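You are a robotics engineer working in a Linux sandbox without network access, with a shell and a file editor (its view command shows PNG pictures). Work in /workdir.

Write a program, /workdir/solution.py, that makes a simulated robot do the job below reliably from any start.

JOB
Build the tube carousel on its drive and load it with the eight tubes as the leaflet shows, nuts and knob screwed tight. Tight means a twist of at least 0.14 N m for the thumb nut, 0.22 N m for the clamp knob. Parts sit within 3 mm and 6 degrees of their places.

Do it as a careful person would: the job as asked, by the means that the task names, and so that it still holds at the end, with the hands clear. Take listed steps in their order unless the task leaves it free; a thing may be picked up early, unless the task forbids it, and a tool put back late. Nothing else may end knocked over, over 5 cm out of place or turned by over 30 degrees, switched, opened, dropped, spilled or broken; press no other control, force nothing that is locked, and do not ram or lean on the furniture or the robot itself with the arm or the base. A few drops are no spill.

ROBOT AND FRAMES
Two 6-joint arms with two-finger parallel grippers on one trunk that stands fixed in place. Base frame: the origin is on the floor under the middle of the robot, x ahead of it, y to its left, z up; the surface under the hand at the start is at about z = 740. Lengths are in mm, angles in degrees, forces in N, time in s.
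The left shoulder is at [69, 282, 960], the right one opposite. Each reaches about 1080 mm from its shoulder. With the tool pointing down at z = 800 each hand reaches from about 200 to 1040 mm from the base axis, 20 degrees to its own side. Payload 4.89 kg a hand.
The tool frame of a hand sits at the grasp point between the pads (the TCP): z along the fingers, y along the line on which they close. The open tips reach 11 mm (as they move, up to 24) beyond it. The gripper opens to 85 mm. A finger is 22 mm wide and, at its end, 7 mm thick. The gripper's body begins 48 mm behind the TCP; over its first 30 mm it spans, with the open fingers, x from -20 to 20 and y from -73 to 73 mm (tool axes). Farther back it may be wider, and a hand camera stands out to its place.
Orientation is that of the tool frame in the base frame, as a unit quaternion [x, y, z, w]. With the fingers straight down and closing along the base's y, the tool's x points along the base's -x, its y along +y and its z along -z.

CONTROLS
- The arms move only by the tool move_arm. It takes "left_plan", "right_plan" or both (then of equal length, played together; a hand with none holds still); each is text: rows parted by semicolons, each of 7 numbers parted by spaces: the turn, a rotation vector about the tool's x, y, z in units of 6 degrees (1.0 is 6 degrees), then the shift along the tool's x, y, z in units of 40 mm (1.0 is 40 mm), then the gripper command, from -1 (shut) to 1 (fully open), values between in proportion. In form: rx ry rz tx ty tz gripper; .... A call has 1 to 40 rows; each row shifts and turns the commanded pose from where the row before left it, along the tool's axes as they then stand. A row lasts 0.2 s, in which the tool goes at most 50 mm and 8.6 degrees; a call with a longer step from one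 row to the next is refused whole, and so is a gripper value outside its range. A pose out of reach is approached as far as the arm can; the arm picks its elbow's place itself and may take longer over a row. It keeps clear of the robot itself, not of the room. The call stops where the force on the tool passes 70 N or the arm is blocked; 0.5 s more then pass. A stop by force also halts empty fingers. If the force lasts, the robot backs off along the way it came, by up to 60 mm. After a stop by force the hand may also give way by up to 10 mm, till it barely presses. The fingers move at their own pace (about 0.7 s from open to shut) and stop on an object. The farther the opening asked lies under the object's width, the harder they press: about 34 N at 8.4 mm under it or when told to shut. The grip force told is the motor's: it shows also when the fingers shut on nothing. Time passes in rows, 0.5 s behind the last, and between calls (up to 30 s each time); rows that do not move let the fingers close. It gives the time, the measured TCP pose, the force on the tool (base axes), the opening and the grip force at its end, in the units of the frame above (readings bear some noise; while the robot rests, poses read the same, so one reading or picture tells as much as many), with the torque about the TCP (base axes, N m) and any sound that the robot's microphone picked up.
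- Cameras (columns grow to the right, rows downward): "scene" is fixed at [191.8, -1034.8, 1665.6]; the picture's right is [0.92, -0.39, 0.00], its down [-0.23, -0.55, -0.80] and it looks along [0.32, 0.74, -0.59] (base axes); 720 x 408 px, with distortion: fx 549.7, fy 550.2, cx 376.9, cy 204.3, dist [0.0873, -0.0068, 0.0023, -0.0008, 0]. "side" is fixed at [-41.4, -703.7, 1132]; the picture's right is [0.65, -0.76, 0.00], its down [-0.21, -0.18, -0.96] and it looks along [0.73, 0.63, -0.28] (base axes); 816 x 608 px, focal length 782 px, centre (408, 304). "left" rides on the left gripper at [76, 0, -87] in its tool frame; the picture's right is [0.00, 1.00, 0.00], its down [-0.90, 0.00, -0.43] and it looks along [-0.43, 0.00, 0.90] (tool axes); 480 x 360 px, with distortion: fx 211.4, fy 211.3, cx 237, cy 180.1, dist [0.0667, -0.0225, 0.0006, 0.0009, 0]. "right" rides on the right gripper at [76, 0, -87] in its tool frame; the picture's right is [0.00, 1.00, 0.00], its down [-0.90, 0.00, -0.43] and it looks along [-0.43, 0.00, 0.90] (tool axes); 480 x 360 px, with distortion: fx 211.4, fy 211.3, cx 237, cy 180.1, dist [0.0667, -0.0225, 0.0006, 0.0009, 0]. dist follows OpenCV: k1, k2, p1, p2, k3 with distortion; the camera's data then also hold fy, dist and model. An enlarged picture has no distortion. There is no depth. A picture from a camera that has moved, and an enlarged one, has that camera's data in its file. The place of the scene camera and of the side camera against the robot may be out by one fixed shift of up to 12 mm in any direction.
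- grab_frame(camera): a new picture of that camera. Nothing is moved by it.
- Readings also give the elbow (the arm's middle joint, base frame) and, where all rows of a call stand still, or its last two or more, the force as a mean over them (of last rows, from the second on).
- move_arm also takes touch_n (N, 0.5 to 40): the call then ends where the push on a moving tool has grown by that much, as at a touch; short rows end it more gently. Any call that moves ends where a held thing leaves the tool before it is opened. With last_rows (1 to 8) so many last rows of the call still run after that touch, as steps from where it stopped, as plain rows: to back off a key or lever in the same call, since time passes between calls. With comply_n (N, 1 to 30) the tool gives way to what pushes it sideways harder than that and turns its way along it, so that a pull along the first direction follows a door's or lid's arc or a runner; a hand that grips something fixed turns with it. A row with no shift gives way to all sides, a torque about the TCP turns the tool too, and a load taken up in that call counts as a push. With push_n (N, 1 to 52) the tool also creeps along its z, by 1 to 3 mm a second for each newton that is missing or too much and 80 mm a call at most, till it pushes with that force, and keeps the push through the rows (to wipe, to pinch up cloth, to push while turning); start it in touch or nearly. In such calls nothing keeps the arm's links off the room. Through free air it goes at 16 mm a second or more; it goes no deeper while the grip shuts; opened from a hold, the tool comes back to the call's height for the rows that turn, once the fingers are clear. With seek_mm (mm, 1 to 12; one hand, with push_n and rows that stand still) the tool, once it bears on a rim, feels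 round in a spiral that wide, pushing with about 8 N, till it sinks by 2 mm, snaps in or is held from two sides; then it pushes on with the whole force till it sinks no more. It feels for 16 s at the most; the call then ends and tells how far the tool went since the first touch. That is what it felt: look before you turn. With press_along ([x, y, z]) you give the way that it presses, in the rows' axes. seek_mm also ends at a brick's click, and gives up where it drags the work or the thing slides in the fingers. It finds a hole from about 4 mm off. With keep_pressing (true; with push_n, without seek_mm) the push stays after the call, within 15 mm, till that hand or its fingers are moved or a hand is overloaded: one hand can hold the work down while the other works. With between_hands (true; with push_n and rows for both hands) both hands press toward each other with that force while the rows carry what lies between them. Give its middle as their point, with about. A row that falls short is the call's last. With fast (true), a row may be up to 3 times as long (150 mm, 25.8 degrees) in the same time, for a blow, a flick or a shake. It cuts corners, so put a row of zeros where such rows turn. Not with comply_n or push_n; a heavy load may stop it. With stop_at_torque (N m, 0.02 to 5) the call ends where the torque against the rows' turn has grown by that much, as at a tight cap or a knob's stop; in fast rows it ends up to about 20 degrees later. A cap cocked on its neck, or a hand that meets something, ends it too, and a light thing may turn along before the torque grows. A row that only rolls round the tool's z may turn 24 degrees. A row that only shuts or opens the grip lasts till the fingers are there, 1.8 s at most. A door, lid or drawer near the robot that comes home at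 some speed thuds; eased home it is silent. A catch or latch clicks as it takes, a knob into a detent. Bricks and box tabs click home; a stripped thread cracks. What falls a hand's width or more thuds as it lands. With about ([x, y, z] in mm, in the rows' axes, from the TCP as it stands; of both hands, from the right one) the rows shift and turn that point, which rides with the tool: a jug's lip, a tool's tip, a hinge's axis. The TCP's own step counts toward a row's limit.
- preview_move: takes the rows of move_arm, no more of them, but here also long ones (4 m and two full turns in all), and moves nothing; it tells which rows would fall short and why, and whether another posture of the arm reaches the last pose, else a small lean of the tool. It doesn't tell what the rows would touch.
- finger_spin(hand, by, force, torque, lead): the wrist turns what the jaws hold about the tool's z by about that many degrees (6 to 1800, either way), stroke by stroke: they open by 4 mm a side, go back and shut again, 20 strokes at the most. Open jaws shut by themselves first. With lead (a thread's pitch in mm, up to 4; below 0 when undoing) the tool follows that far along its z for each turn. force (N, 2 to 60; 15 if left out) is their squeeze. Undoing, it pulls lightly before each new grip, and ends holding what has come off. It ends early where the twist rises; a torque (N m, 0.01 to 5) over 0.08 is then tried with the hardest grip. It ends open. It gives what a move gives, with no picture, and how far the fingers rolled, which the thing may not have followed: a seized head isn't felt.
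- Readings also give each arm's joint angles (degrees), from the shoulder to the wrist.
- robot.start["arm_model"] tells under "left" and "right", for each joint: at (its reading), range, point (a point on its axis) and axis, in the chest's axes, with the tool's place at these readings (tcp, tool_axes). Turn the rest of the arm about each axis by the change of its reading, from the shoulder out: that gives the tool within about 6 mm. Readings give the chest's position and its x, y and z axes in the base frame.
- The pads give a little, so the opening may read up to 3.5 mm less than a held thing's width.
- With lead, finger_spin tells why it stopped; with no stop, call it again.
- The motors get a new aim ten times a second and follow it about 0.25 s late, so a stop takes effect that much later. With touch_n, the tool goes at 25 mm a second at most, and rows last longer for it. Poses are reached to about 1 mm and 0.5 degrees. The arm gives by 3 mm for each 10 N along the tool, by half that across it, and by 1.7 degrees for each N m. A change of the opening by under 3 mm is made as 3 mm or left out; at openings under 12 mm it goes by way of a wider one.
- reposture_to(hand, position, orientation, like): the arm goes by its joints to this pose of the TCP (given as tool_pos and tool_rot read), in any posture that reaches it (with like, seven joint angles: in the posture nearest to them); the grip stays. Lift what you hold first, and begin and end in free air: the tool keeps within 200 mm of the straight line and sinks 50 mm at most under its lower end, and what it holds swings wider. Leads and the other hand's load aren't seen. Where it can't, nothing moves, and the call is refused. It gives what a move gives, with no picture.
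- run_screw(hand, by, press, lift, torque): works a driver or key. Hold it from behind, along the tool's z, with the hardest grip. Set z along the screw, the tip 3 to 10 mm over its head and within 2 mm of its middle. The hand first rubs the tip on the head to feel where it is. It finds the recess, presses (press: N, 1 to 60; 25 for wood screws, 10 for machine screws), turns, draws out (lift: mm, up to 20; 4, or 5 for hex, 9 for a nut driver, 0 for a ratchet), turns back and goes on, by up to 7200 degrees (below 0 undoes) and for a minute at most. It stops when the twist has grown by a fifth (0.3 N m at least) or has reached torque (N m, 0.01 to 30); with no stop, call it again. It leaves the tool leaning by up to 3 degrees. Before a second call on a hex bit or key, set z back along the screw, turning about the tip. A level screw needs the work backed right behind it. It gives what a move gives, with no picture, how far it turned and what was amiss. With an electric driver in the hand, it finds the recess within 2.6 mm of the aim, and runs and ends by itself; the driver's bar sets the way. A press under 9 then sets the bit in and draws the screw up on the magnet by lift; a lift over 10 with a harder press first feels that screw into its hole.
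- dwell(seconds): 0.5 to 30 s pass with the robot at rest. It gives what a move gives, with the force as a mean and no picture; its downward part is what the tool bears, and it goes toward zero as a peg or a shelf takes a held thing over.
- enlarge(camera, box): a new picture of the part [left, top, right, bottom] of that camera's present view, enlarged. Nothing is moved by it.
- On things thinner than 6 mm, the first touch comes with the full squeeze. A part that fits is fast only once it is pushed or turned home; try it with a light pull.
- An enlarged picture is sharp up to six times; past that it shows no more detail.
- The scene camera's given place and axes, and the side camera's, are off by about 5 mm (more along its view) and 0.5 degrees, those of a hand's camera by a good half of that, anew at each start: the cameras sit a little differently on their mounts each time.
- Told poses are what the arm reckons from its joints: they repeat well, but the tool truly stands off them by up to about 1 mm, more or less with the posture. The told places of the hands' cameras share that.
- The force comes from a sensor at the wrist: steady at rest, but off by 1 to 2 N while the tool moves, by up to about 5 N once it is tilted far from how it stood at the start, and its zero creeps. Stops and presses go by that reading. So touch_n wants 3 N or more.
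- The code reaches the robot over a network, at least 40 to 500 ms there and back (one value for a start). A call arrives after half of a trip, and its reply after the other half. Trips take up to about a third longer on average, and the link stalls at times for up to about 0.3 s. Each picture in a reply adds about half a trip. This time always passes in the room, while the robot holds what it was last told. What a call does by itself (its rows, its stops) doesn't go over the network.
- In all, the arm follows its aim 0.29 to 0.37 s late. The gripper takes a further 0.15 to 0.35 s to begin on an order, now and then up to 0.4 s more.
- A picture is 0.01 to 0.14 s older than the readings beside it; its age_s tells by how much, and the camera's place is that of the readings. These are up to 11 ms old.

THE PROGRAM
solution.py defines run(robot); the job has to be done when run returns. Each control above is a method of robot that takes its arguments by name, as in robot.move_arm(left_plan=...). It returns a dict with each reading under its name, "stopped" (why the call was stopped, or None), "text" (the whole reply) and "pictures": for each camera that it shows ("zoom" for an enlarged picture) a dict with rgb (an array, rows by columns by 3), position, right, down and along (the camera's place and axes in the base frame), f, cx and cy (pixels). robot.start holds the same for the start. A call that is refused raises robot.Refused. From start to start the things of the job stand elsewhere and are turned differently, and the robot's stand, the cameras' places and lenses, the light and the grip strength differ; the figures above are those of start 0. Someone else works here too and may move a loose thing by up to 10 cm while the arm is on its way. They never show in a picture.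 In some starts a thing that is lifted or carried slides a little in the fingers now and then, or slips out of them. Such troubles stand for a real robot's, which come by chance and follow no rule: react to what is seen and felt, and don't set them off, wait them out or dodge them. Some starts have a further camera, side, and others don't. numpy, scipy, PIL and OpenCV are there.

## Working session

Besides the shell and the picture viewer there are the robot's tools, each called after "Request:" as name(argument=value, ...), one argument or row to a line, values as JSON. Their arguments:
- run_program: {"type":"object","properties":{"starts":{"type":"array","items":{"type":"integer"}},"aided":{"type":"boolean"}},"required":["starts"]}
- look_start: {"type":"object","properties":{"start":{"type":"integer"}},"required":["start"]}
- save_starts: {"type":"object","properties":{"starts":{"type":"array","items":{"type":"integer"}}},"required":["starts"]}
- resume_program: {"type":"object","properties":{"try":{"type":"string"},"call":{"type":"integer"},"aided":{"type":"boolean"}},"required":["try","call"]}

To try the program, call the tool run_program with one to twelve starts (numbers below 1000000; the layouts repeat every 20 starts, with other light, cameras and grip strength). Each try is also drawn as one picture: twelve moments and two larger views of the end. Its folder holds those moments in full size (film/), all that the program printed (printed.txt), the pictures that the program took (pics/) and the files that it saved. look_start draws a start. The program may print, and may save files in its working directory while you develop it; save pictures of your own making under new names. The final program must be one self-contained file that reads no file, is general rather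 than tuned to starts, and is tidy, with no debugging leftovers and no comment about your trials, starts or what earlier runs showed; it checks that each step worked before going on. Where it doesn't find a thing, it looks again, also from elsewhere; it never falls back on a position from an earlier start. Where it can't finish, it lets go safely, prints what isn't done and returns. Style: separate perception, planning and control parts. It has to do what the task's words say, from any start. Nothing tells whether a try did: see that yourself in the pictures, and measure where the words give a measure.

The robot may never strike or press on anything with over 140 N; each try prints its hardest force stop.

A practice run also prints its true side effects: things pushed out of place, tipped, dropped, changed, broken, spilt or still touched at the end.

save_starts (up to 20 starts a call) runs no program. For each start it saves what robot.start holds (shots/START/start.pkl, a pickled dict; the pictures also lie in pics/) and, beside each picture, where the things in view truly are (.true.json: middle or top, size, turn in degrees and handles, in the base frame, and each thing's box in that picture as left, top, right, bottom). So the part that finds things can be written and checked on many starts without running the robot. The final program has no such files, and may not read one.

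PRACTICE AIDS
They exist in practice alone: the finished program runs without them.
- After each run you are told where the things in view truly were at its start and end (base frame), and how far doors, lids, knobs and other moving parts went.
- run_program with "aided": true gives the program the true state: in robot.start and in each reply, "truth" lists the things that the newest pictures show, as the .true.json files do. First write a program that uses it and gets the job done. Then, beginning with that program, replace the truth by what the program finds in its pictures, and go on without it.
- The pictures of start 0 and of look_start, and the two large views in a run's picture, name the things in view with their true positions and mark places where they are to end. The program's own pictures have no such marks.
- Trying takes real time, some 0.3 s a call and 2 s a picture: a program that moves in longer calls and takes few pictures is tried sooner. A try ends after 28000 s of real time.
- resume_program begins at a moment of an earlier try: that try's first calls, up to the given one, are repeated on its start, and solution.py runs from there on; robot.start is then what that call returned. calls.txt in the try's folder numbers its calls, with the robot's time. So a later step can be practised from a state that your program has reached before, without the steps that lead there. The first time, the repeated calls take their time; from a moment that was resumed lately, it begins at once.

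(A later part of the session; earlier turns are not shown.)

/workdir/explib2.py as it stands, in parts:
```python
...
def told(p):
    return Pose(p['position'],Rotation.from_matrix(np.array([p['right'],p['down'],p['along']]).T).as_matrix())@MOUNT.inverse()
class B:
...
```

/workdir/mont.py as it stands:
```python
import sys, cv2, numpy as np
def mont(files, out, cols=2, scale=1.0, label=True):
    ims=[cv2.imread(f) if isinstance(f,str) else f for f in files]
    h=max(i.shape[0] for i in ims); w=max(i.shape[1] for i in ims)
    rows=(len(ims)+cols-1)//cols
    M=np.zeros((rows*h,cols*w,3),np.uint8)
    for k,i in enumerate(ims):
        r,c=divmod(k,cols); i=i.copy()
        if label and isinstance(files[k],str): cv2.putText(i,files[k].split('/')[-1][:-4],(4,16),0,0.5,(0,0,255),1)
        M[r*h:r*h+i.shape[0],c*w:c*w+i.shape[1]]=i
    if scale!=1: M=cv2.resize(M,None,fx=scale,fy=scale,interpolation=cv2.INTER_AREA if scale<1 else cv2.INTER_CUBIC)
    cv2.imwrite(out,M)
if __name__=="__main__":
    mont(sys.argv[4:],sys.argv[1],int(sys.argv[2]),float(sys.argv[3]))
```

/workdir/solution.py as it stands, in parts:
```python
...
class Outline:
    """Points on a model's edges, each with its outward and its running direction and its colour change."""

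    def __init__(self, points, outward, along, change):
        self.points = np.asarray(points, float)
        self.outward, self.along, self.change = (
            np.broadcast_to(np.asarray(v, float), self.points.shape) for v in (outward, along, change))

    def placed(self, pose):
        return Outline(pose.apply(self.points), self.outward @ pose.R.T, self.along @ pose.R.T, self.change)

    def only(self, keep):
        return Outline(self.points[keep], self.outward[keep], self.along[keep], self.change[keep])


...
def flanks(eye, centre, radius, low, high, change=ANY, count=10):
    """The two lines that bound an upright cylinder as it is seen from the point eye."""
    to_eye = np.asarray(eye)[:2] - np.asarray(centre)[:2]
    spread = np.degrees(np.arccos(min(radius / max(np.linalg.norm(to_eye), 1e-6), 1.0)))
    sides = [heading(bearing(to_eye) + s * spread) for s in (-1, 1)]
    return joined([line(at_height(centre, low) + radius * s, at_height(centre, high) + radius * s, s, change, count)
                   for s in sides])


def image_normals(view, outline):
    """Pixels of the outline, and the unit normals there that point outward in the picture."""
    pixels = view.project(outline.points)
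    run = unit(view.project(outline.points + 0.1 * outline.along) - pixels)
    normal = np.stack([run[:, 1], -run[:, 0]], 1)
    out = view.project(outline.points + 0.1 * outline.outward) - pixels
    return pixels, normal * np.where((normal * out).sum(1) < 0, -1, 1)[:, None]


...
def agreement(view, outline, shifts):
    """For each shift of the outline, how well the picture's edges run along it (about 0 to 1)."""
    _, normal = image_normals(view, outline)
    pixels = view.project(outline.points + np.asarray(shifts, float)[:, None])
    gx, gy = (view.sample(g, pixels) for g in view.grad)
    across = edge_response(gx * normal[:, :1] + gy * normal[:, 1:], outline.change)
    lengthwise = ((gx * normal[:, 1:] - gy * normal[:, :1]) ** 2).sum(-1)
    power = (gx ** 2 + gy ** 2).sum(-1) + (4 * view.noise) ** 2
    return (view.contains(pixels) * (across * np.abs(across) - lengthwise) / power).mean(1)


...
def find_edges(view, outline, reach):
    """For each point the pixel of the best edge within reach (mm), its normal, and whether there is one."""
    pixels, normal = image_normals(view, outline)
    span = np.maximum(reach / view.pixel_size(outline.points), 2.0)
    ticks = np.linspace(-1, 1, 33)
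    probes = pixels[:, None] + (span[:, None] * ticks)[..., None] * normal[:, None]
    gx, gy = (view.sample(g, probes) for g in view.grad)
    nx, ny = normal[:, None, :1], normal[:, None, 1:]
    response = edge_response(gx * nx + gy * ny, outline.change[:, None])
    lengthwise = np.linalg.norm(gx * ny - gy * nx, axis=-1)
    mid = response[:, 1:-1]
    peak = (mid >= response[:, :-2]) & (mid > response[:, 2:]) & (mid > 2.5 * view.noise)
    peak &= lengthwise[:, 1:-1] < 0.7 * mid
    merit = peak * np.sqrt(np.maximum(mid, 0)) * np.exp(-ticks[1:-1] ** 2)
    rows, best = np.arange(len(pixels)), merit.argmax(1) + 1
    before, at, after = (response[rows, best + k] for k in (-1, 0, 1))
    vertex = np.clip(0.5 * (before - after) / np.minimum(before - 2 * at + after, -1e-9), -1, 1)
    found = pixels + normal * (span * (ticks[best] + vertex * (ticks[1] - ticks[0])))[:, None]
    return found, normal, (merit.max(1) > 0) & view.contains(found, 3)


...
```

View /workdir/view/a.png

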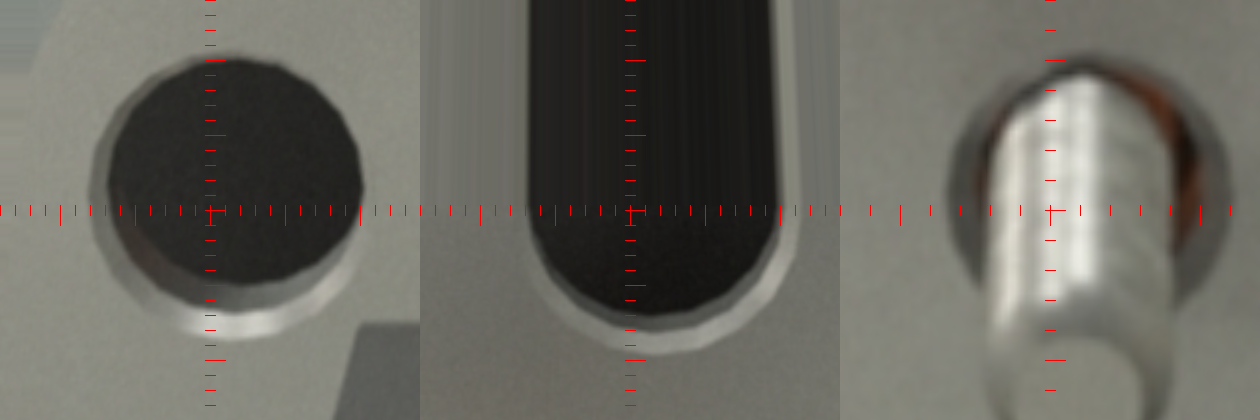

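```bash
cd /workdir
cat > src/00_geometry.py <<'E'
"""Builds the tube carousel on its drive and loads it with the eight tubes.

The file runs from geometry and the things of the job through perception, planning and control to the
job itself. Lengths are in mm, angles in degrees, forces in N, all in the robot's base frame.
"""
from dataclasses import dataclass

import cv2
import numpy as np
from scipy.optimize import least_squares
from scipy.spatial.transform import Rotation

# ======================================================================================
# GEOMETRY
# ======================================================================================

X, Y, Z = np.eye(3)


def unit(v):
    v = np.asarray(v, float)
    return v / np.maximum(np.linalg.norm(v, axis=-1, keepdims=True), 1e-9)


def turn(axis, degrees=1.0):
    return cv2.Rodrigues(np.radians(degrees) * np.asarray(axis, float))[0]


def heading(degrees):
    a = np.radians(degrees)
    return np.stack([np.cos(a), np.sin(a), np.zeros_like(a)], -1)


def bearing(v):
    return float(np.degrees(np.arctan2(v[1], v[0])))


def wrap(degrees, period=360.0):
    return (degrees + period / 2) % period - period / 2


def angle_between(a, b):
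    return float(np.degrees(np.arccos(np.clip(unit(a) @ unit(b), -1, 1))))


def swing(a, b):
    """The shortest turn that takes direction a to direction b, as a rotation vector."""
    return unit(np.cross(a, b)) * angle_between(a, b)


def flat_distance(a, b):
    return float(np.hypot(a[0] - b[0], a[1] - b[1]))


def at_height(p, z):
    return np.array([p[0], p[1], z], float)


class Pose:
    """A rigid frame: origin p and axes R (columns)."""

    def __init__(self, p=(0, 0, 0), R=None):
        self.p = np.array(p, float)
        self.R = np.eye(3) if R is None else np.array(R, float)

    def __matmul__(self, other):
        return Pose(self.p + self.R @ other.p, self.R @ other.R)

    def inverse(self):
        return Pose(-self.R.T @ self.p, self.R.T)

    def apply(self, points):
        return np.asarray(points, float) @ self.R.T + self.p

    def local(self, points):
        return (np.asarray(points, float) - self.p) @ self.R

    def shifted(self, by):
        return Pose(self.p + by, self.R)

    def nudged(self, step):
        """Shifted by step[:3] and turned by the rotation vector step[3:6], in its own axes."""
        return self @ Pose(step[:3], turn(step[3:6]))

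    def turn_to(self, other):
        return Rotation.from_matrix(self.R.T @ other.R).as_rotvec(degrees=True)

    @property
    def axis(self):
        return self.R[:, 2]

    @property
    def yaw(self):
        return bearing(self.R[:, 0])


def upright(p, yaw=0.0):
    return Pose(p, turn(Z, yaw))


def pointing_down(yaw=0.0):
    """Tool axes with the fingers down; at yaw 0 the camera is on the robot's side and looks ahead."""
    return turn(Z, yaw) @ np.diag([-1.0, 1.0, -1.0])


class Solid:
    """A box (half has three sizes) or a cylinder (half is its radius and half its height) about a pose."""

    def __init__(self, pose, half):
        self.pose, self.half = pose, np.array(half, float)

    def placed(self, pose):
        return Solid(pose @ self.pose, self.half)

    def distance(self, points):
        q = np.abs(self.pose.local(points))
        if len(self.half) == 2:
            q = np.stack([np.hypot(q[..., 0], q[..., 1]), q[..., 2]], -1)
        q = q - self.half
        return np.linalg.norm(np.maximum(q, 0), axis=-1) + np.minimum(q.max(-1), 0)

    def corners(self):
        if len(self.half) == 2:
            rim = self.half[0] * heading(np.linspace(0, 360, 8 + int(self.half[0] / 3), endpoint=False))
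        else:
            rim = np.array([[1, 1, 0], [1, -1, 0], [-1, -1, 0], [-1, 1, 0]]) * self.half
        return self.pose.apply(np.concatenate([rim - self.half[-1] * Z, rim + self.half[-1] * Z]))


def box(low, high):
    return Solid(Pose(np.add(low, high) / 2), np.subtract(high, low) / 2)


def cylinder(radius, low, high, centre=(0, 0)):
    return Solid(Pose(at_height(centre, (low + high) / 2)), (radius, (high - low) / 2))


E
cat > src/05_things.py <<'E'
# ======================================================================================
# THE THINGS OF THE JOB
# ======================================================================================

TABLE = 740.0
STUDS = 50 * heading(45 + 90 * np.arange(4.0))
POCKETS = 74 * heading(22.5 + 45 * np.arange(8.0))
SCREWS = np.array([[x, y, 8.3] for x in (-63, 63) for y in (-68, 68)])
RACK_PLACES = np.array([[x, y, 4] for x in (-24, 24) for y in (-75, -25, 25, 75)])
SHAFT_TOP, STUD_TOP = 132.0, 112.0                  # above the table, on the drive


@dataclass(frozen=True, eq=False)
class Kind:
    """A kind of part. Its frame has the origin in the middle of the underside and z along its axis."""
    name: str
    colour: str
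    radius: float
    height: float
    solids: tuple
    seat: float             # how high above the table its underside ends up
    entry: float            # how high the underside is when it first meets what it goes on or into
    grip_width: float
    grip_level: float       # the fingers close on the axis at this level ...
    grip_depth: float       # ... and this far beyond the TCP,
    floor: float = 0.0      # their tips staying above this level
    squeeze: float = 30.0   # by how much less than its width the jaws are asked to open
    period: float = 0.0     # the turn after which it looks the same; 0 for a round part
    thread: float = 0.0     # length of thread that it runs down
    pitch: float = 0.0
    torque: float = 0.0     # N m to tighten it with


RING = Kind("thrust ring", "brass", 22, 12, (cylinder(22, 0, 12),), seat=36, entry=SHAFT_TOP,
            grip_width=44, grip_level=6, grip_depth=18)
LOWER_DISC = Kind("lower disc", "black", 90, 64,
                  (cylinder(90, 0, 8), cylinder(16, 8, 48), *(cylinder(3, 8, 67, s) for s in STUDS)),
                  seat=48, entry=SHAFT_TOP, grip_width=32, grip_level=33, grip_depth=14, floor=8, period=90)
SPACER = Kind("spacer", "orange", 9, 40, (cylinder(9, 0, 40),), seat=56, entry=STUD_TOP + 3,
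              grip_width=18, grip_level=26, grip_depth=14)
UPPER_DISC = Kind("upper disc", "grey", 90, 22, (cylinder(90, 0, 4), cylinder(16, 4, 22)), seat=96,
                  entry=SHAFT_TOP, grip_width=32, grip_level=13, grip_depth=16, floor=4, period=90)
NUT = Kind("thumb nut", "brass", 11, 14, (cylinder(11, 0, 14),), seat=100, entry=STUD_TOP + 3,
           grip_width=21, grip_level=8, grip_depth=18, thread=6, pitch=1.0, torque=0.2)
KNOB = Kind("clamp knob", "red", 20, 22, (cylinder(20, 0, 22),), seat=118, entry=SHAFT_TOP,
            grip_width=39.5, grip_level=13, grip_depth=14, thread=7.5, pitch=1.25, torque=0.32)
BLUE_TUBE, CREAM_TUBE = (
    Kind(f"{colour}-capped tube", colour, 9, 100, (cylinder(9, 0, 50), cylinder(9, 50, 100)), seat=52,
         entry=100, grip_width=18, grip_level=88, grip_depth=13, squeeze=6) for colour in ("blue", "cream"))
TUBES = (BLUE_TUBE, CREAM_TUBE)
NEEDED = {RING: 1, LOWER_DISC: 1, SPACER: 4, UPPER_DISC: 1, NUT: 4, KNOB: 1, BLUE_TUBE: 4, CREAM_TUBE: 4}


@dataclass(eq=False)
class Part:
    kind: Kind
    pose: Pose

    @property
    def middle(self):
        return self.pose.apply(self.kind.height / 2 * Z)

    @property
    def standing(self):
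        return self.pose.axis[2] > 0.9

    def solids(self):
        return [solid.placed(self.pose) for solid in self.kind.solids]


# The fixtures, each in its own frame on the table. The drive's arrow points along its -x.
DRIVE_SOLIDS = (box((-70, -75, 0), (70, 75, 9)), box((-103, -14, 0), (-66, 14, 9)), cylinder(56, 0, 36),
                cylinder(9, 36, 92), cylinder(4, 92, SHAFT_TOP + 2))
RACK_SOLIDS = (box((-45, -99, 0), (45, 99, 35)), box((-45, -110, 0), (45, 110, 4)))
LEAFLET_SHEET = Pose((0, 0, 2), turn(Y, -60))       # x runs up the sheet from the middle of its foot
LEAFLET_SOLIDS = (box((0, -213, -6), (307, 213, 4)).placed(LEAFLET_SHEET), box((0, -210, 0), (195, 210, 3)),
                  box((80, -150, 0), (195, 150, 150)))
# The rack is screwed to the bench, so the walls and the stores along them stand fixed in its frame.
WALL_SOLIDS = (box((206, -1500, -50), (400, 1500, 1500)), box((-1500, 362, -50), (400, 600, 1500)),
               box((75, -1500, 0), (210, -620, 110)))


E
cat > src/10_edges.py <<'E'
# ======================================================================================
# PERCEPTION: pictures, and fitting outlines of known shape to their edges
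# ======================================================================================

ANY = np.zeros(3)                       # colour changes expected when stepping outward over an edge
BRIGHTER = unit([1, 1, 1])
DARKER = -BRIGHTER


class View:
    """An undistorted picture from a hand camera, balanced so that the table is a grey of brightness 1."""

    def __init__(self, picture, tool, mount, white):
        self.rgb = np.asarray(picture["rgb"])
        self.f = float(picture["f"])
        self.centre = np.array([picture["cx"], picture["cy"]], float) - 0.5
        self.tool, self.camera = tool, tool @ mount
        self.size = np.array(self.rgb.shape[1::-1])
        balanced = np.minimum(self.rgb / np.asarray(white, float), 255 / max(white)).astype(np.float32)
        self.smooth = cv2.GaussianBlur(balanced, (0, 0), 0.9)
        self.grad = [cv2.Sobel(self.smooth, cv2.CV_32F, *d, ksize=3) / 8 for d in ((1, 0), (0, 1))]
        power = (self.grad[0] ** 2 + self.grad[1] ** 2).sum(2)
        self.noise = max(float(np.sqrt(np.median(power))), 0.003)
        self.covered = np.zeros(self.rgb.shape[:2], np.uint8)

    def project(self, points):
        q = self.camera.local(points)
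        return q[..., :2] / np.maximum(q[..., 2:], 1.0) * self.f + self.centre

    def pixel_size(self, points):
        return np.maximum(self.camera.local(points)[..., 2], 1.0) / self.f

    def on_level(self, pixels, z):
        q = (np.asarray(pixels, float) - self.centre) / self.f
        ray = np.concatenate([q, np.ones_like(q[..., :1])], -1) @ self.camera.R.T
        return self.camera.p + ray * (z - self.camera.p[2]) / np.minimum(ray[..., 2:], -1e-3)

    def cover(self, points, mask=None):
        """Marks what lies behind the convex hull of these points as not to be seen."""
        hull = cv2.convexHull(np.clip(self.project(points), -20000, 20000).round().astype(np.int32))
        mask = self.covered if mask is None else mask
        cv2.fillConvexPoly(mask, hull, 1)
        cv2.polylines(mask, [hull], True, 1, 3)

    def shows(self, pixels):
        inside = np.all((pixels >= 3) & (pixels <= self.size - 4), -1)
        index = np.clip(pixels, 0, self.size - 1).astype(int)
        return inside & (self.covered[index[..., 1], index[..., 0]] == 0)

    @staticmethod
    def sample(image, pixels):
        flat = np.asarray(pixels, np.float32).reshape(-1, 2)
        padded = np.zeros((-(-len(flat) // 1024) * 1024, 2), np.float32)
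        padded[:len(flat)] = flat
        values = cv2.remap(image, padded.reshape(-1, 1024, 2), None, cv2.INTER_LINEAR,
                           borderMode=cv2.BORDER_REPLICATE)
        return values.reshape(len(padded), -1)[:len(flat)].reshape(np.shape(pixels)[:-1] + image.shape[2:])


class Outline:
    """Points on a model's edges, each with its outward and its running direction and its colour change."""

    def __init__(self, points, outward, along, change):
        self.points = np.asarray(points, float)
        self.outward, self.along, self.change = (
            np.broadcast_to(np.asarray(v, float), self.points.shape) for v in (outward, along, change))

    def placed(self, pose):
        return Outline(pose.apply(self.points), self.outward @ pose.R.T, self.along @ pose.R.T, self.change)

    def only(self, keep):
        return Outline(self.points[keep], self.outward[keep], self.along[keep], self.change[keep])


def joined(*outlines):
    return Outline(*(np.concatenate([getattr(o, name) for o in outlines])
                     for name in ("points", "outward", "along", "change")))


def circle(centre, radius, change=ANY, count=24):
    angles = 360 * (np.arange(count) + 0.5) / count
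    return Outline(centre + radius * heading(angles), heading(angles), heading(angles + 90), change)


def line(start, end, outward, change=ANY, count=12):
    share = (np.arange(count)[:, None] + 0.5) / count
    start, end = np.asarray(start, float), np.asarray(end, float)
    return Outline(start + share * (end - start), outward, unit(end - start), change)


def polygon(corners, change=ANY, count=12):
    corners = np.asarray(corners, float)
    return joined(*(line(a, b, unit((a + b) / 2 - corners.mean(0)), change, count)
                    for a, b in zip(corners, np.roll(corners, 1, 0))))


def rims(eye, centre, radius, near, far, change=ANY, count=24):
    """A circle whose side facing the point eye lies at the level near, and the rest at the level far."""
    rim = circle(at_height(centre, 0), radius, change, count)
    rim.points[:, 2] = np.where(((eye - rim.points) * rim.outward).sum(1) > 0, near, far)
    return rim


def flanks(eye, centre, radius, low, high, change=ANY, count=8):
    """The two lines that bound an upright cylinder as it is seen from the point eye."""
    spread = np.degrees(np.arccos(min(radius / max(flat_distance(eye, centre), 1e-6), 1.0)))
    sides = [heading(bearing(eye - at_height(centre, 0)) + s * spread) for s in (-1, 1)]
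    return joined(*(line(at_height(centre, low) + radius * s, at_height(centre, high) + radius * s, s, change,
                         count) for s in sides))


def silhouette(eye, radius, low, high, change=ANY, centre=(0, 0), count=40):
    """All that bounds an upright cylinder as it is seen from the point eye."""
    near = low if eye[2] > low else high
    far = high if eye[2] > high else low
    seen_length = (high - low) * flat_distance(eye, centre) / np.linalg.norm(eye - at_height(centre, high))
    return joined(rims(eye, centre, radius, near, far, change, count),
                  flanks(eye, centre, radius, low, high, change, int(count * seen_length / (6.3 * radius))))


def image_normals(view, outline):
    """Pixels of the outline, and the unit normals there that point outward in the picture."""
    pixels = view.project(outline.points)
    run = unit(view.project(outline.points + 0.1 * outline.along) - pixels)
    normal = np.stack([run[:, 1], -run[:, 0]], 1)
    out = view.project(outline.points + 0.1 * outline.outward) - pixels
    return pixels, normal * np.where((normal * out).sum(1) < 0, -1, 1)[:, None]


def edge_slopes(view, pixels, normal, change):
    """The expected colour change across and along edges at these pixels; where none is expected any counts."""
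    gx, gy = (view.sample(g, pixels) for g in view.grad)
    nx, ny = normal[..., :1], normal[..., 1:]
    across, lengthwise = gx * nx + gy * ny, gx * ny - gy * nx
    expected = np.any(change != 0, -1)
    return (np.where(expected, (across * change).sum(-1), np.linalg.norm(across, axis=-1)),
            np.where(expected, np.abs((lengthwise * change).sum(-1)), np.linalg.norm(lengthwise, axis=-1)))


def agreement(view, outline, shifts):
    """For each shift of the outline, how well the picture's edges run along it (about 0 to 1)."""
    _, normal = image_normals(view, outline)
    pixels = view.project(outline.points + shifts[:, None])
    across, lengthwise = edge_slopes(view, pixels, normal, outline.change)
    power = across ** 2 + lengthwise ** 2 + (4 * view.noise) ** 2
    return (view.shows(pixels) * (across * np.abs(across) - lengthwise ** 2) / power).mean(1)


def find_edges(view, outline, reach):
    """For each point the pixel of the best edge within reach (mm), its normal, and whether there is one."""
    pixels, normal = image_normals(view, outline)
    span = np.maximum(reach / view.pixel_size(outline.points), 2.0)
    ticks = np.linspace(-1, 1, 33)
    probes = pixels[:, None] + (span[:, None] * ticks)[..., None] * normal[:, None]
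    response, lengthwise = edge_slopes(view, probes, normal[:, None], outline.change[:, None])
    mid = response[:, 1:-1]
    peak = (mid >= response[:, :-2]) & (mid > response[:, 2:]) & (mid > 2 * view.noise)
    peak &= lengthwise[:, 1:-1] < 0.7 * mid
    merit = peak * np.sqrt(np.maximum(mid, 0)) * np.exp(-ticks[1:-1] ** 2)
    rows, best = np.arange(len(pixels)), merit.argmax(1) + 1
    before, at, after = (response[rows, best + k] for k in (-1, 0, 1))
    vertex = np.clip(0.5 * (before - after) / np.minimum(before - 2 * at + after, -1e-9), -1, 1)
    found = pixels + normal * (span * (ticks[best] + vertex * (ticks[1] - ticks[0])))[:, None]
    return found, normal, (merit.max(1) > 0) & view.shows(found)


def fit_edges(view, outline, place, firmness, reaches):
    """Adjusts parameters, each tied to zero by its firmness, until the outline at place(parameters) lies on
    the picture's edges. Returns the pose and the share of the outline that has an edge right there."""
    params, tie = np.zeros(len(firmness)), np.diag(np.square(firmness) + 1e-6)
    for reach in reaches:
        placed = outline.placed(place(params))
        found, normal, valid = find_edges(view, placed, reach)
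        if valid.sum() < 10:
            return place(params), 0.0
        scale = view.pixel_size(placed.points)

        def misses(p):
            return (scale * ((view.project(place(p).apply(outline.points)) - found) * normal).sum(1))[valid]

        miss = misses(params)
        slope = np.stack([(misses(params + 0.01 * e) - miss) / 0.01 for e in np.eye(len(params))], 1)
        step = np.zeros(len(params))
        for width in reach * np.array([1, 0.6, 0.4, 0.3, 0.3]):
            weight = 1 / (1 + ((miss + slope @ step) / width) ** 2) ** 2
            step = -np.linalg.solve(slope.T @ (weight[:, None] * slope) + tie,
                                    slope.T @ (weight * miss) + tie @ params)
        params = params + step
    on_edge = np.abs(misses(params)) < 0.3 + 0.6 * scale[valid]
    return place(params), on_edge.sum() / len(valid)


E
cat > src/20_shapes.py <<'E'
# ======================================================================================
# PERCEPTION: how the things look, and where they are
# ======================================================================================

COLOURS = {                             # range of hue, least saturation, change toward a grey background
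    "red": ((-18, 10), 0.40, unit([-2, 1, 1])),
    "orange": ((10, 30), 0.42, unit([-1, 0, 1])),
    "brass": ((31, 68), 0.22, unit([-2, -1, 3])),
    "cream": ((26, 62), 0.13, unit([-2, -1, 3])),
    "teal": ((165, 208), 0.28, unit([2, -1, -1])),
    "blue": ((208, 242), 0.32, unit([2, 1, -3])),
}
BODIES = {                              # radius and levels of what bounds a round part, and its bore
    RING: (21.9, 0.8, 11.8, 9.0), SPACER: (9.0, 0.5, 39.6, 3.5), NUT: (10.6, 4.3, 14.0, 3.3),
    KNOB: (19.5, 9.6, 22.0, 0.0), BLUE_TUBE: (9.15, 81.6, 99.6, 0.0), CREAM_TUBE: (9.15, 81.6, 99.6, 0.0)}


def has_colour(rgb, colour):
    """Which of these balanced pixels (rows by columns by 3) are of the colour."""
    hue, saturation, value = np.moveaxis(cv2.cvtColor(rgb, cv2.COLOR_RGB2HSV), -1, 0)
    if colour in ("black", "grey"):
        return (saturation < 0.3) & ((value < 0.62) == (colour == "black"))
    (low, high), least, _ = COLOURS[colour]
    return ((hue - low) % 360 <= high - low) & (saturation > least) & (value > 0.25)


def part_shape(kind):
    """The function that gives a part's outline as seen from a point, both in the part's frame."""
    def round_part(eye):
        radius, low, high, _ = BODIES[kind]
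        return silhouette(eye, radius, low, high, COLOURS[kind.colour][2])

    def lower_disc(eye):
        return joined(rims(eye, (0, 0), 90, 0.5, 7.7, BRIGHTER, 72), circle(48 * Z, 15.6, DARKER, 32),
                      polygon(at_height((0, 0), 48) + 8.84 * heading([45, 135, 225, 315]), BRIGHTER, 5),
                      *(circle(p + 8 * Z, 9.5, ANY, 14) for p in POCKETS),
                      *(flanks(eye, s, 3, 53, 62, DARKER, 5) for s in STUDS))

    def upper_disc(eye):
        return joined(rims(eye, (0, 0), 90, 0.3, 3.7, ANY, 72), circle(22 * Z, 15.7), circle(22 * Z, 4.6),
                      *(rims(eye, p, 8.5, 0, 3, ANY, 18) for p in POCKETS),
                      *(rims(eye, s, 3.7, 0, 3, ANY, 8) for s in STUDS))

    return {LOWER_DISC: lower_disc, UPPER_DISC: upper_disc}.get(kind, round_part)


def drive_shape(eye):
    return joined(rims(eye, (0, 0), 55.5, 26, 30, COLOURS["teal"][2], 48),
                  polygon([(-70, -75, 7), (70, -75, 7), (70, 75, 7), (-70, 75, 7)]),
                  polygon([(-103, 0, 9), (-66.6, 14, 9), (-66.6, -14, 9)], COLOURS["brass"][2]))


def screw_shape(eye):
    return joined(circle(0 * Z, 2.0, BRIGHTER), circle(0 * Z, 4.1))


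def rack_shape(eye):
    return joined(polygon([(-44, -98, 35), (44, -98, 35), (44, 98, 35), (-44, 98, 35)]),
                  *(silhouette(eye, 9.15, 86, 104, ANY, p, 14) for p in RACK_PLACES))


def leaflet_shape(eye):
    return polygon([(0, -210, 0), (303, -210, 0), (303, 210, 0), (0, 210, 0)], DARKER, 40).placed(LEAFLET_SHEET)


@dataclass
class Sighting:
    pose: Pose
    quality: float          # the share of its visible outline that lies on edges
    visible: float          # the share of its outline that is in sight

    def holds(self, quality, visible=0.5):
        return self.quality >= quality and self.visible >= visible


def best_guess(view, shape, guesses, reach):
    """The pose, within reach of one of the guesses along the table, at which the shape agrees best."""
    step = max(1.2 * float(view.pixel_size(guesses[0].p)), 0.4, reach / 24)
    ticks = step * np.arange(-np.ceil(reach / step), np.ceil(reach / step) + 1)
    shifts = (ticks[:, None, None] * X + ticks[None, :, None] * Y).reshape(-1, 3)
    scores = np.array([agreement(view, shape(g.local(view.camera.p)).placed(g), shifts) for g in guesses])
    guess, shift = np.unravel_index(scores.argmax(), scores.shape)
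    return guesses[guess].shifted(shifts[shift]), float(scores.max())


def refine(view, shape, guess, firmness, frame=None, reach=2.0):
    """Fits the shape from a guess. firmness maps the free ones among the shifts (0 to 2) and the turns
    (3 to 5) of the frame, by default an upright one at the guess, to how firmly each is tied to the guess."""
    frame = frame or Pose(guess.p)
    in_frame, free = frame.inverse() @ guess, np.eye(6)[list(firmness)]
    outline = shape(guess.local(view.camera.p))
    visible = view.shows(view.project(guess.apply(outline.points)))
    if visible.sum() < 10:
        return Sighting(guess, 0.0, visible.mean())
    finest = max(0.5, 1.5 * float(view.pixel_size(guess.p)))
    pose, quality = fit_edges(view, outline.only(visible), lambda p: frame.nudged(p @ free) @ in_frame,
                              list(firmness.values()), np.geomspace(max(reach, finest), finest, 5))
    return Sighting(pose, quality, visible.mean())


def locate(view, shape, guess, reach, turns=None):
    """Finds the shape within reach of the guess at the same level; with turns, also turned by any of them."""
    guesses = [Pose(guess.p, turn(Z, angle) @ guess.R) for angle in ((0,) if turns is None else turns)]
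    rough, _ = best_guess(view, shape, guesses, reach)
    return refine(view, shape, rough, {0: 0, 1: 0} if turns is None else {0: 0, 1: 0, 5: 0})


def colour_share(view, kind, pose):
    """The share of a part's top that shows its colour."""
    if kind.period:
        points = np.concatenate([r * heading(np.arange(0, 360, 45.0)) + kind.floor * Z for r in (45, 70)])
    else:
        radius, _, high, bore = BODIES[kind]
        points = (0.45 * radius + 0.55 * bore) * heading(np.arange(0, 360, 30.0)) + high * Z
    pixels = view.project(pose.apply(points))
    colours = view.sample(view.smooth, pixels)
    glare = (kind.colour == "brass") & (colours[:, 0] > 0.97 * view.smooth.max()) & (colours[:, 0] > 1.25)
    matches = (has_colour(colours[None], kind.colour)[0] | glare)[view.shows(pixels)]
    return matches.mean() if len(matches) else 0.0


def blobs(view, colour, level, least_area, hidden=None):
    """Where patches of the colour would be if they lay at this level, the largest first (areas in mm2)."""
    mask = has_colour(view.smooth, colour) & (view.covered == 0) & (True if hidden is None else hidden == 0)
    _, _, stats, centres = cv2.connectedComponentsWithStats(mask.astype(np.uint8))
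    points = view.on_level(centres[1:], level)
    areas = stats[1:, cv2.CC_STAT_AREA] * view.pixel_size(points) ** 2
    return [points[i] for i in np.argsort(-areas)
            if areas[i] > least_area and flat_distance(points[i], view.camera.p) < 800]


def disc_spots(view, count=3):
    """Where on the table the rim of a disc may show, the likeliest first."""
    pixels = np.stack(np.meshgrid(*(np.arange(20, n - 20, 1.5) for n in view.size)), -1).reshape(-1, 2)
    centres = view.on_level(pixels[view.shows(pixels)], TABLE + 3)
    middle = view.on_level(view.centre, TABLE + 3)
    scores = agreement(view, circle(middle, 90, ANY, 36), centres - middle)
    spots = []
    while len(spots) < count and scores.max() > 0.25:
        spots.append(at_height(centres[scores.argmax()], TABLE))
        scores[np.linalg.norm(centres - spots[-1], axis=1) < 90] = 0
    return spots


def find_drive(view):
    sightings = [locate(view, drive_shape, Pose(at_height(p, TABLE)), 12, np.arange(0, 360, 6.0))
                 for p in blobs(view, "teal", TABLE + 28, 3000)[:3]]
    return max(sightings, key=lambda s: s.quality * s.visible, default=None)


def find_rack(view):
    guesses = [Pose(at_height(p - place, TABLE)) for p in blobs(view, "blue", TABLE + 95, 120)[:6]
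               for place in RACK_PLACES]
    if not guesses:
        return None
    return locate(view, rack_shape, best_guess(view, rack_shape, guesses, 8)[0], 3, np.arange(-6, 7, 2.0))


def find_leaflet(view, drive):
    """The leaflet stands behind the drive and faces the robot."""
    guesses = [upright(drive.p + (170, y, 0), yaw) for y in (-280, -180, -80) for yaw in np.arange(-12, 13, 1.5)]
    rough, _ = best_guess(view, leaflet_shape, guesses, 70)
    return refine(view, leaflet_shape, rough, {0: 0, 1: 0, 5: 0}, reach=6)


def calibrate(screws, drive):
    """The camera's place on the tool and the drive's pose that best explain where the drive's screws showed.

    screws lists, for each sighting, the view, the screw's number and where the view seemed to show it.
    """
    nominal = screws[0][0].tool.inverse() @ screws[0][0].camera

    def unpack(p):
        return nominal.nudged(p[:6]), drive.nudged([p[6], p[7], 0, 0, 0, p[8]])

    def misses(p):
        mount, pose = unpack(p)
        errors = []
        for view, number, point in screws:
            seen, expected = view.camera.local(point), (view.tool @ mount).local(pose.apply(SCREWS[number]))
            errors.append(expected[:2] - seen[:2] * expected[2] / seen[2])
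        return np.concatenate([*errors, 0.2 * p[:6] / (2, 2, 2, 0.25, 0.25, 0.25)])

    result = least_squares(misses, np.zeros(9), loss="soft_l1", f_scale=0.3)
    return (*unpack(result.x), float(np.median(np.abs(result.fun[:-6]))))


E
cat > devlib.py <<'E'
import pickle, glob, json, time
for _f in sorted(glob.glob('/workdir/src/*.py')): exec(compile(open(_f).read(),_f,'exec'))
from mont import mont
np.set_printoptions(precision=2,suppress=True,linewidth=200)
MOUNT=Pose([76.2,0,-86.6],Rotation.from_matrix(np.array([[0,1,0],[-0.9026,0,-0.4305],[-0.4305,0,0.9026]]).T).as_matrix())
def tool_of(x):
    p=x[3]; R=np.array([p['right'],p['down'],p['along']]).T; U,_,Vt=np.linalg.svd(R); return Pose(p['position'],U@Vt)@MOUNT.inverse()
def draw(v,o,scale=1,im=None,col=(0,255,0)):
    if im is None: im=cv2.resize(v.rgb[:,:,::-1],None,fx=scale,fy=scale,interpolation=cv2.INTER_CUBIC)
    for u in (v.project(o.points)+0.5)*scale-0.5:
        if np.all(np.abs(u)<5000): cv2.circle(im,tuple(int(round(a*16)) for a in u),10,col,-1,cv2.LINE_AA,4)
    return im
def show(v,shape,pose,scale=1,im=None,col=(0,255,0)): return draw(v,shape(pose.local(v.camera.p)).placed(pose),scale,im,col)
def survey_log(s): return pickle.load(open(f'/workdir/runs/{"012" if s<10 else "013"}_start{s}/log.pkl','rb'))
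def grid(im,step=40,scale=1):
    im=im.copy()
    for x in range(0,int(im.shape[1]/scale),step): cv2.line(im,(int(x*scale),0),(int(x*scale),8),(0,0,255)); cv2.putText(im,str(x),(int(x*scale),18),0,.35,(0,0,255))
    for y in range(0,int(im.shape[0]/scale),step): cv2.line(im,(0,int(y*scale)),(8,int(y*scale)),(0,0,255)); cv2.putText(im,str(y),(8,int(y*scale)+4),0,.35,(0,0,255))
    return im
def truth(s):
    T={}
    for f in glob.glob(f'/workdir/shots/{s%20}/pics/*.true.json'):
        j=json.load(open(f))
        for t in (j['things'] if isinstance(j,dict) else j): T[(t['name'],*t['centre'])]=t
    return list(T.values())
CAL={'left':MOUNT.nudged([.66,-1.07,1.1,.16,.12,.18]),'right':MOUNT.nudged([1.49,-1.14,-1.,0.2,0.19,0.06])}
E
```

```text
(no output)
```

```bash
cd /workdir && ls -la . src && cat devlib.py
```

```text
.:
total 124
drwxr-xr-x  8 agent agent  4096 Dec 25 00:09 .
drwxr-xr-x 22 root  root   4096 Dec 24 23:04 ..
-rw-r--r--  1 agent agent   437 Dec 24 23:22 cal0.pkl
-rw-r--r--  1 agent agent  1775 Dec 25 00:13 devlib.py
-rw-r--r--  1 agent agent   782 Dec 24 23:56 exp.py
-rw-r--r--  1 agent agent  1699 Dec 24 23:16 explib.py
-rw-r--r--  1 agent agent  2591 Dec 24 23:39 explib2.py
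-rw-r--r--  1 agent agent   629 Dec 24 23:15 geo.py
-rw-r--r--  1 agent agent   327 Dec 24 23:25 last.sh
-rw-r--r--  1 agent agent    71 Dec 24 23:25 mkexp.sh
-rw-r--r--  1 agent agent   765 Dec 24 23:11 mont.py
drwxr-xr-x  2 agent agent  4096 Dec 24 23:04 pics
drwxr-xr-x 33 agent agent  4096 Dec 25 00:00 runs
drwxr-xr-x 22 agent agent  4096 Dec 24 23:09 shots
-rw-r--r--  1 agent agent 14828 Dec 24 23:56 solution.py
drwxr-xr-x  2 agent agent  4096 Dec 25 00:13 src
drwxr-xr-x  3 agent agent  4096 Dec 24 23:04 start0
-rw-r--r--  1 agent agent  1361 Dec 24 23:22 t2.py
-rw-r--r--  1 agent agent  3444 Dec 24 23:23 t3.py
-rw-r--r--  1 agent agent  2176 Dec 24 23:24 t4.py
-rw-r--r--  1 agent agent  1988 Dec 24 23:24 t5.py
-rw-r--r--  1 agent agent  1039 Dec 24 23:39 t6.py
-rw-r--r--  1 agent agent  2594 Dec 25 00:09 t7.py
-rw-r--r--  1 agent agent   648 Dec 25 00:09 t8.py
-rw-r--r--  1 agent agent  1224 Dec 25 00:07 t_col.py
-rw-r--r--  1 agent agent  3059 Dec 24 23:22 t_geo.py
drwxr-xr-x  2 agent agent  4096 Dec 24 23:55 view

src:
total 44
drwxr-xr-x 2 agent agent 4096 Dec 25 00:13 .
drwxr-xr-x 8 agent agent 4096 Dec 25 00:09 ..
-rw-r--r-- 1 agent agent 4055 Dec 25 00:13 00_geometry.py
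-rw-r--r-- 1 agent agent 4230 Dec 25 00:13 05_things.py
-rw-r--r-- 1 agent agent 9757 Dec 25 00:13 10_edges.py
-rw-r--r-- 1 agent agent 9207 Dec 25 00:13 20_shapes.py
import pickle, glob, json, time
for _f in sorted(glob.glob('/workdir/src/*.py')): exec(compile(open(_f).read(),_f,'exec'))
from mont import mont
np.set_printoptions(precision=2,suppress=True,linewidth=200)
MOUNT=Pose([76.2,0,-86.6],Rotation.from_matrix(np.array([[0,1,0],[-0.9026,0,-0.4305],[-0.4305,0,0.9026]]).T).as_matrix())
def tool_of(x):
    p=x[3]; R=np.array([p['right'],p['down'],p['along']]).T; U,_,Vt=np.linalg.svd(R); return Pose(p['position'],U@Vt)@MOUNT.inverse()
def draw(v,o,scale=1,im=None,col=(0,255,0)):
    if im is None: im=cv2.resize(v.rgb[:,:,::-1],None,fx=scale,fy=scale,interpolation=cv2.INTER_CUBIC)
    for u in (v.project(o.points)+0.5)*scale-0.5:
        if np.all(np.abs(u)<5000): cv2.circle(im,tuple(int(round(a*16)) for a in u),10,col,-1,cv2.LINE_AA,4)
    return im
def show(v,shape,pose,scale=1,im=None,col=(0,255,0)): return draw(v,shape(pose.local(v.camera.p)).placed(pose),scale,im,col)
def survey_log(s): return pickle.load(open(f'/workdir/runs/{"012" if s<10 else "013"}_start{s}/log.pkl','rb'))
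def grid(im,step=40,scale=1):
    im=im.copy()
    for x in range(0,int(im.shape[1]/scale),step): cv2.line(im,(int(x*scale),0),(int(x*scale),8),(0,0,255)); cv2.putText(im,str(x),(int(x*scale),18),0,.35,(0,0,255))
    for y in range(0,int(im.shape[0]/scale),step): cv2.line(im,(0,int(y*scale)),(8,int(y*scale)),(0,0,255)); cv2.putText(im,str(y),(8,int(y*scale)+4),0,.35,(0,0,255))
    return im
def truth(s):
    T={}
    for f in glob.glob(f'/workdir/shots/{s%20}/pics/*.true.json'):
        j=json.load(open(f))
        for t in (j['things'] if isinstance(j,dict) else j): T[(t['name'],*t['centre'])]=t
    return list(T.values())
CAL={'left':MOUNT.nudged([.66,-1.07,1.1,.16,.12,.18]),'right':MOUNT.nudged([1.49,-1.14,-1.,0.2,0.19,0.06])}
```

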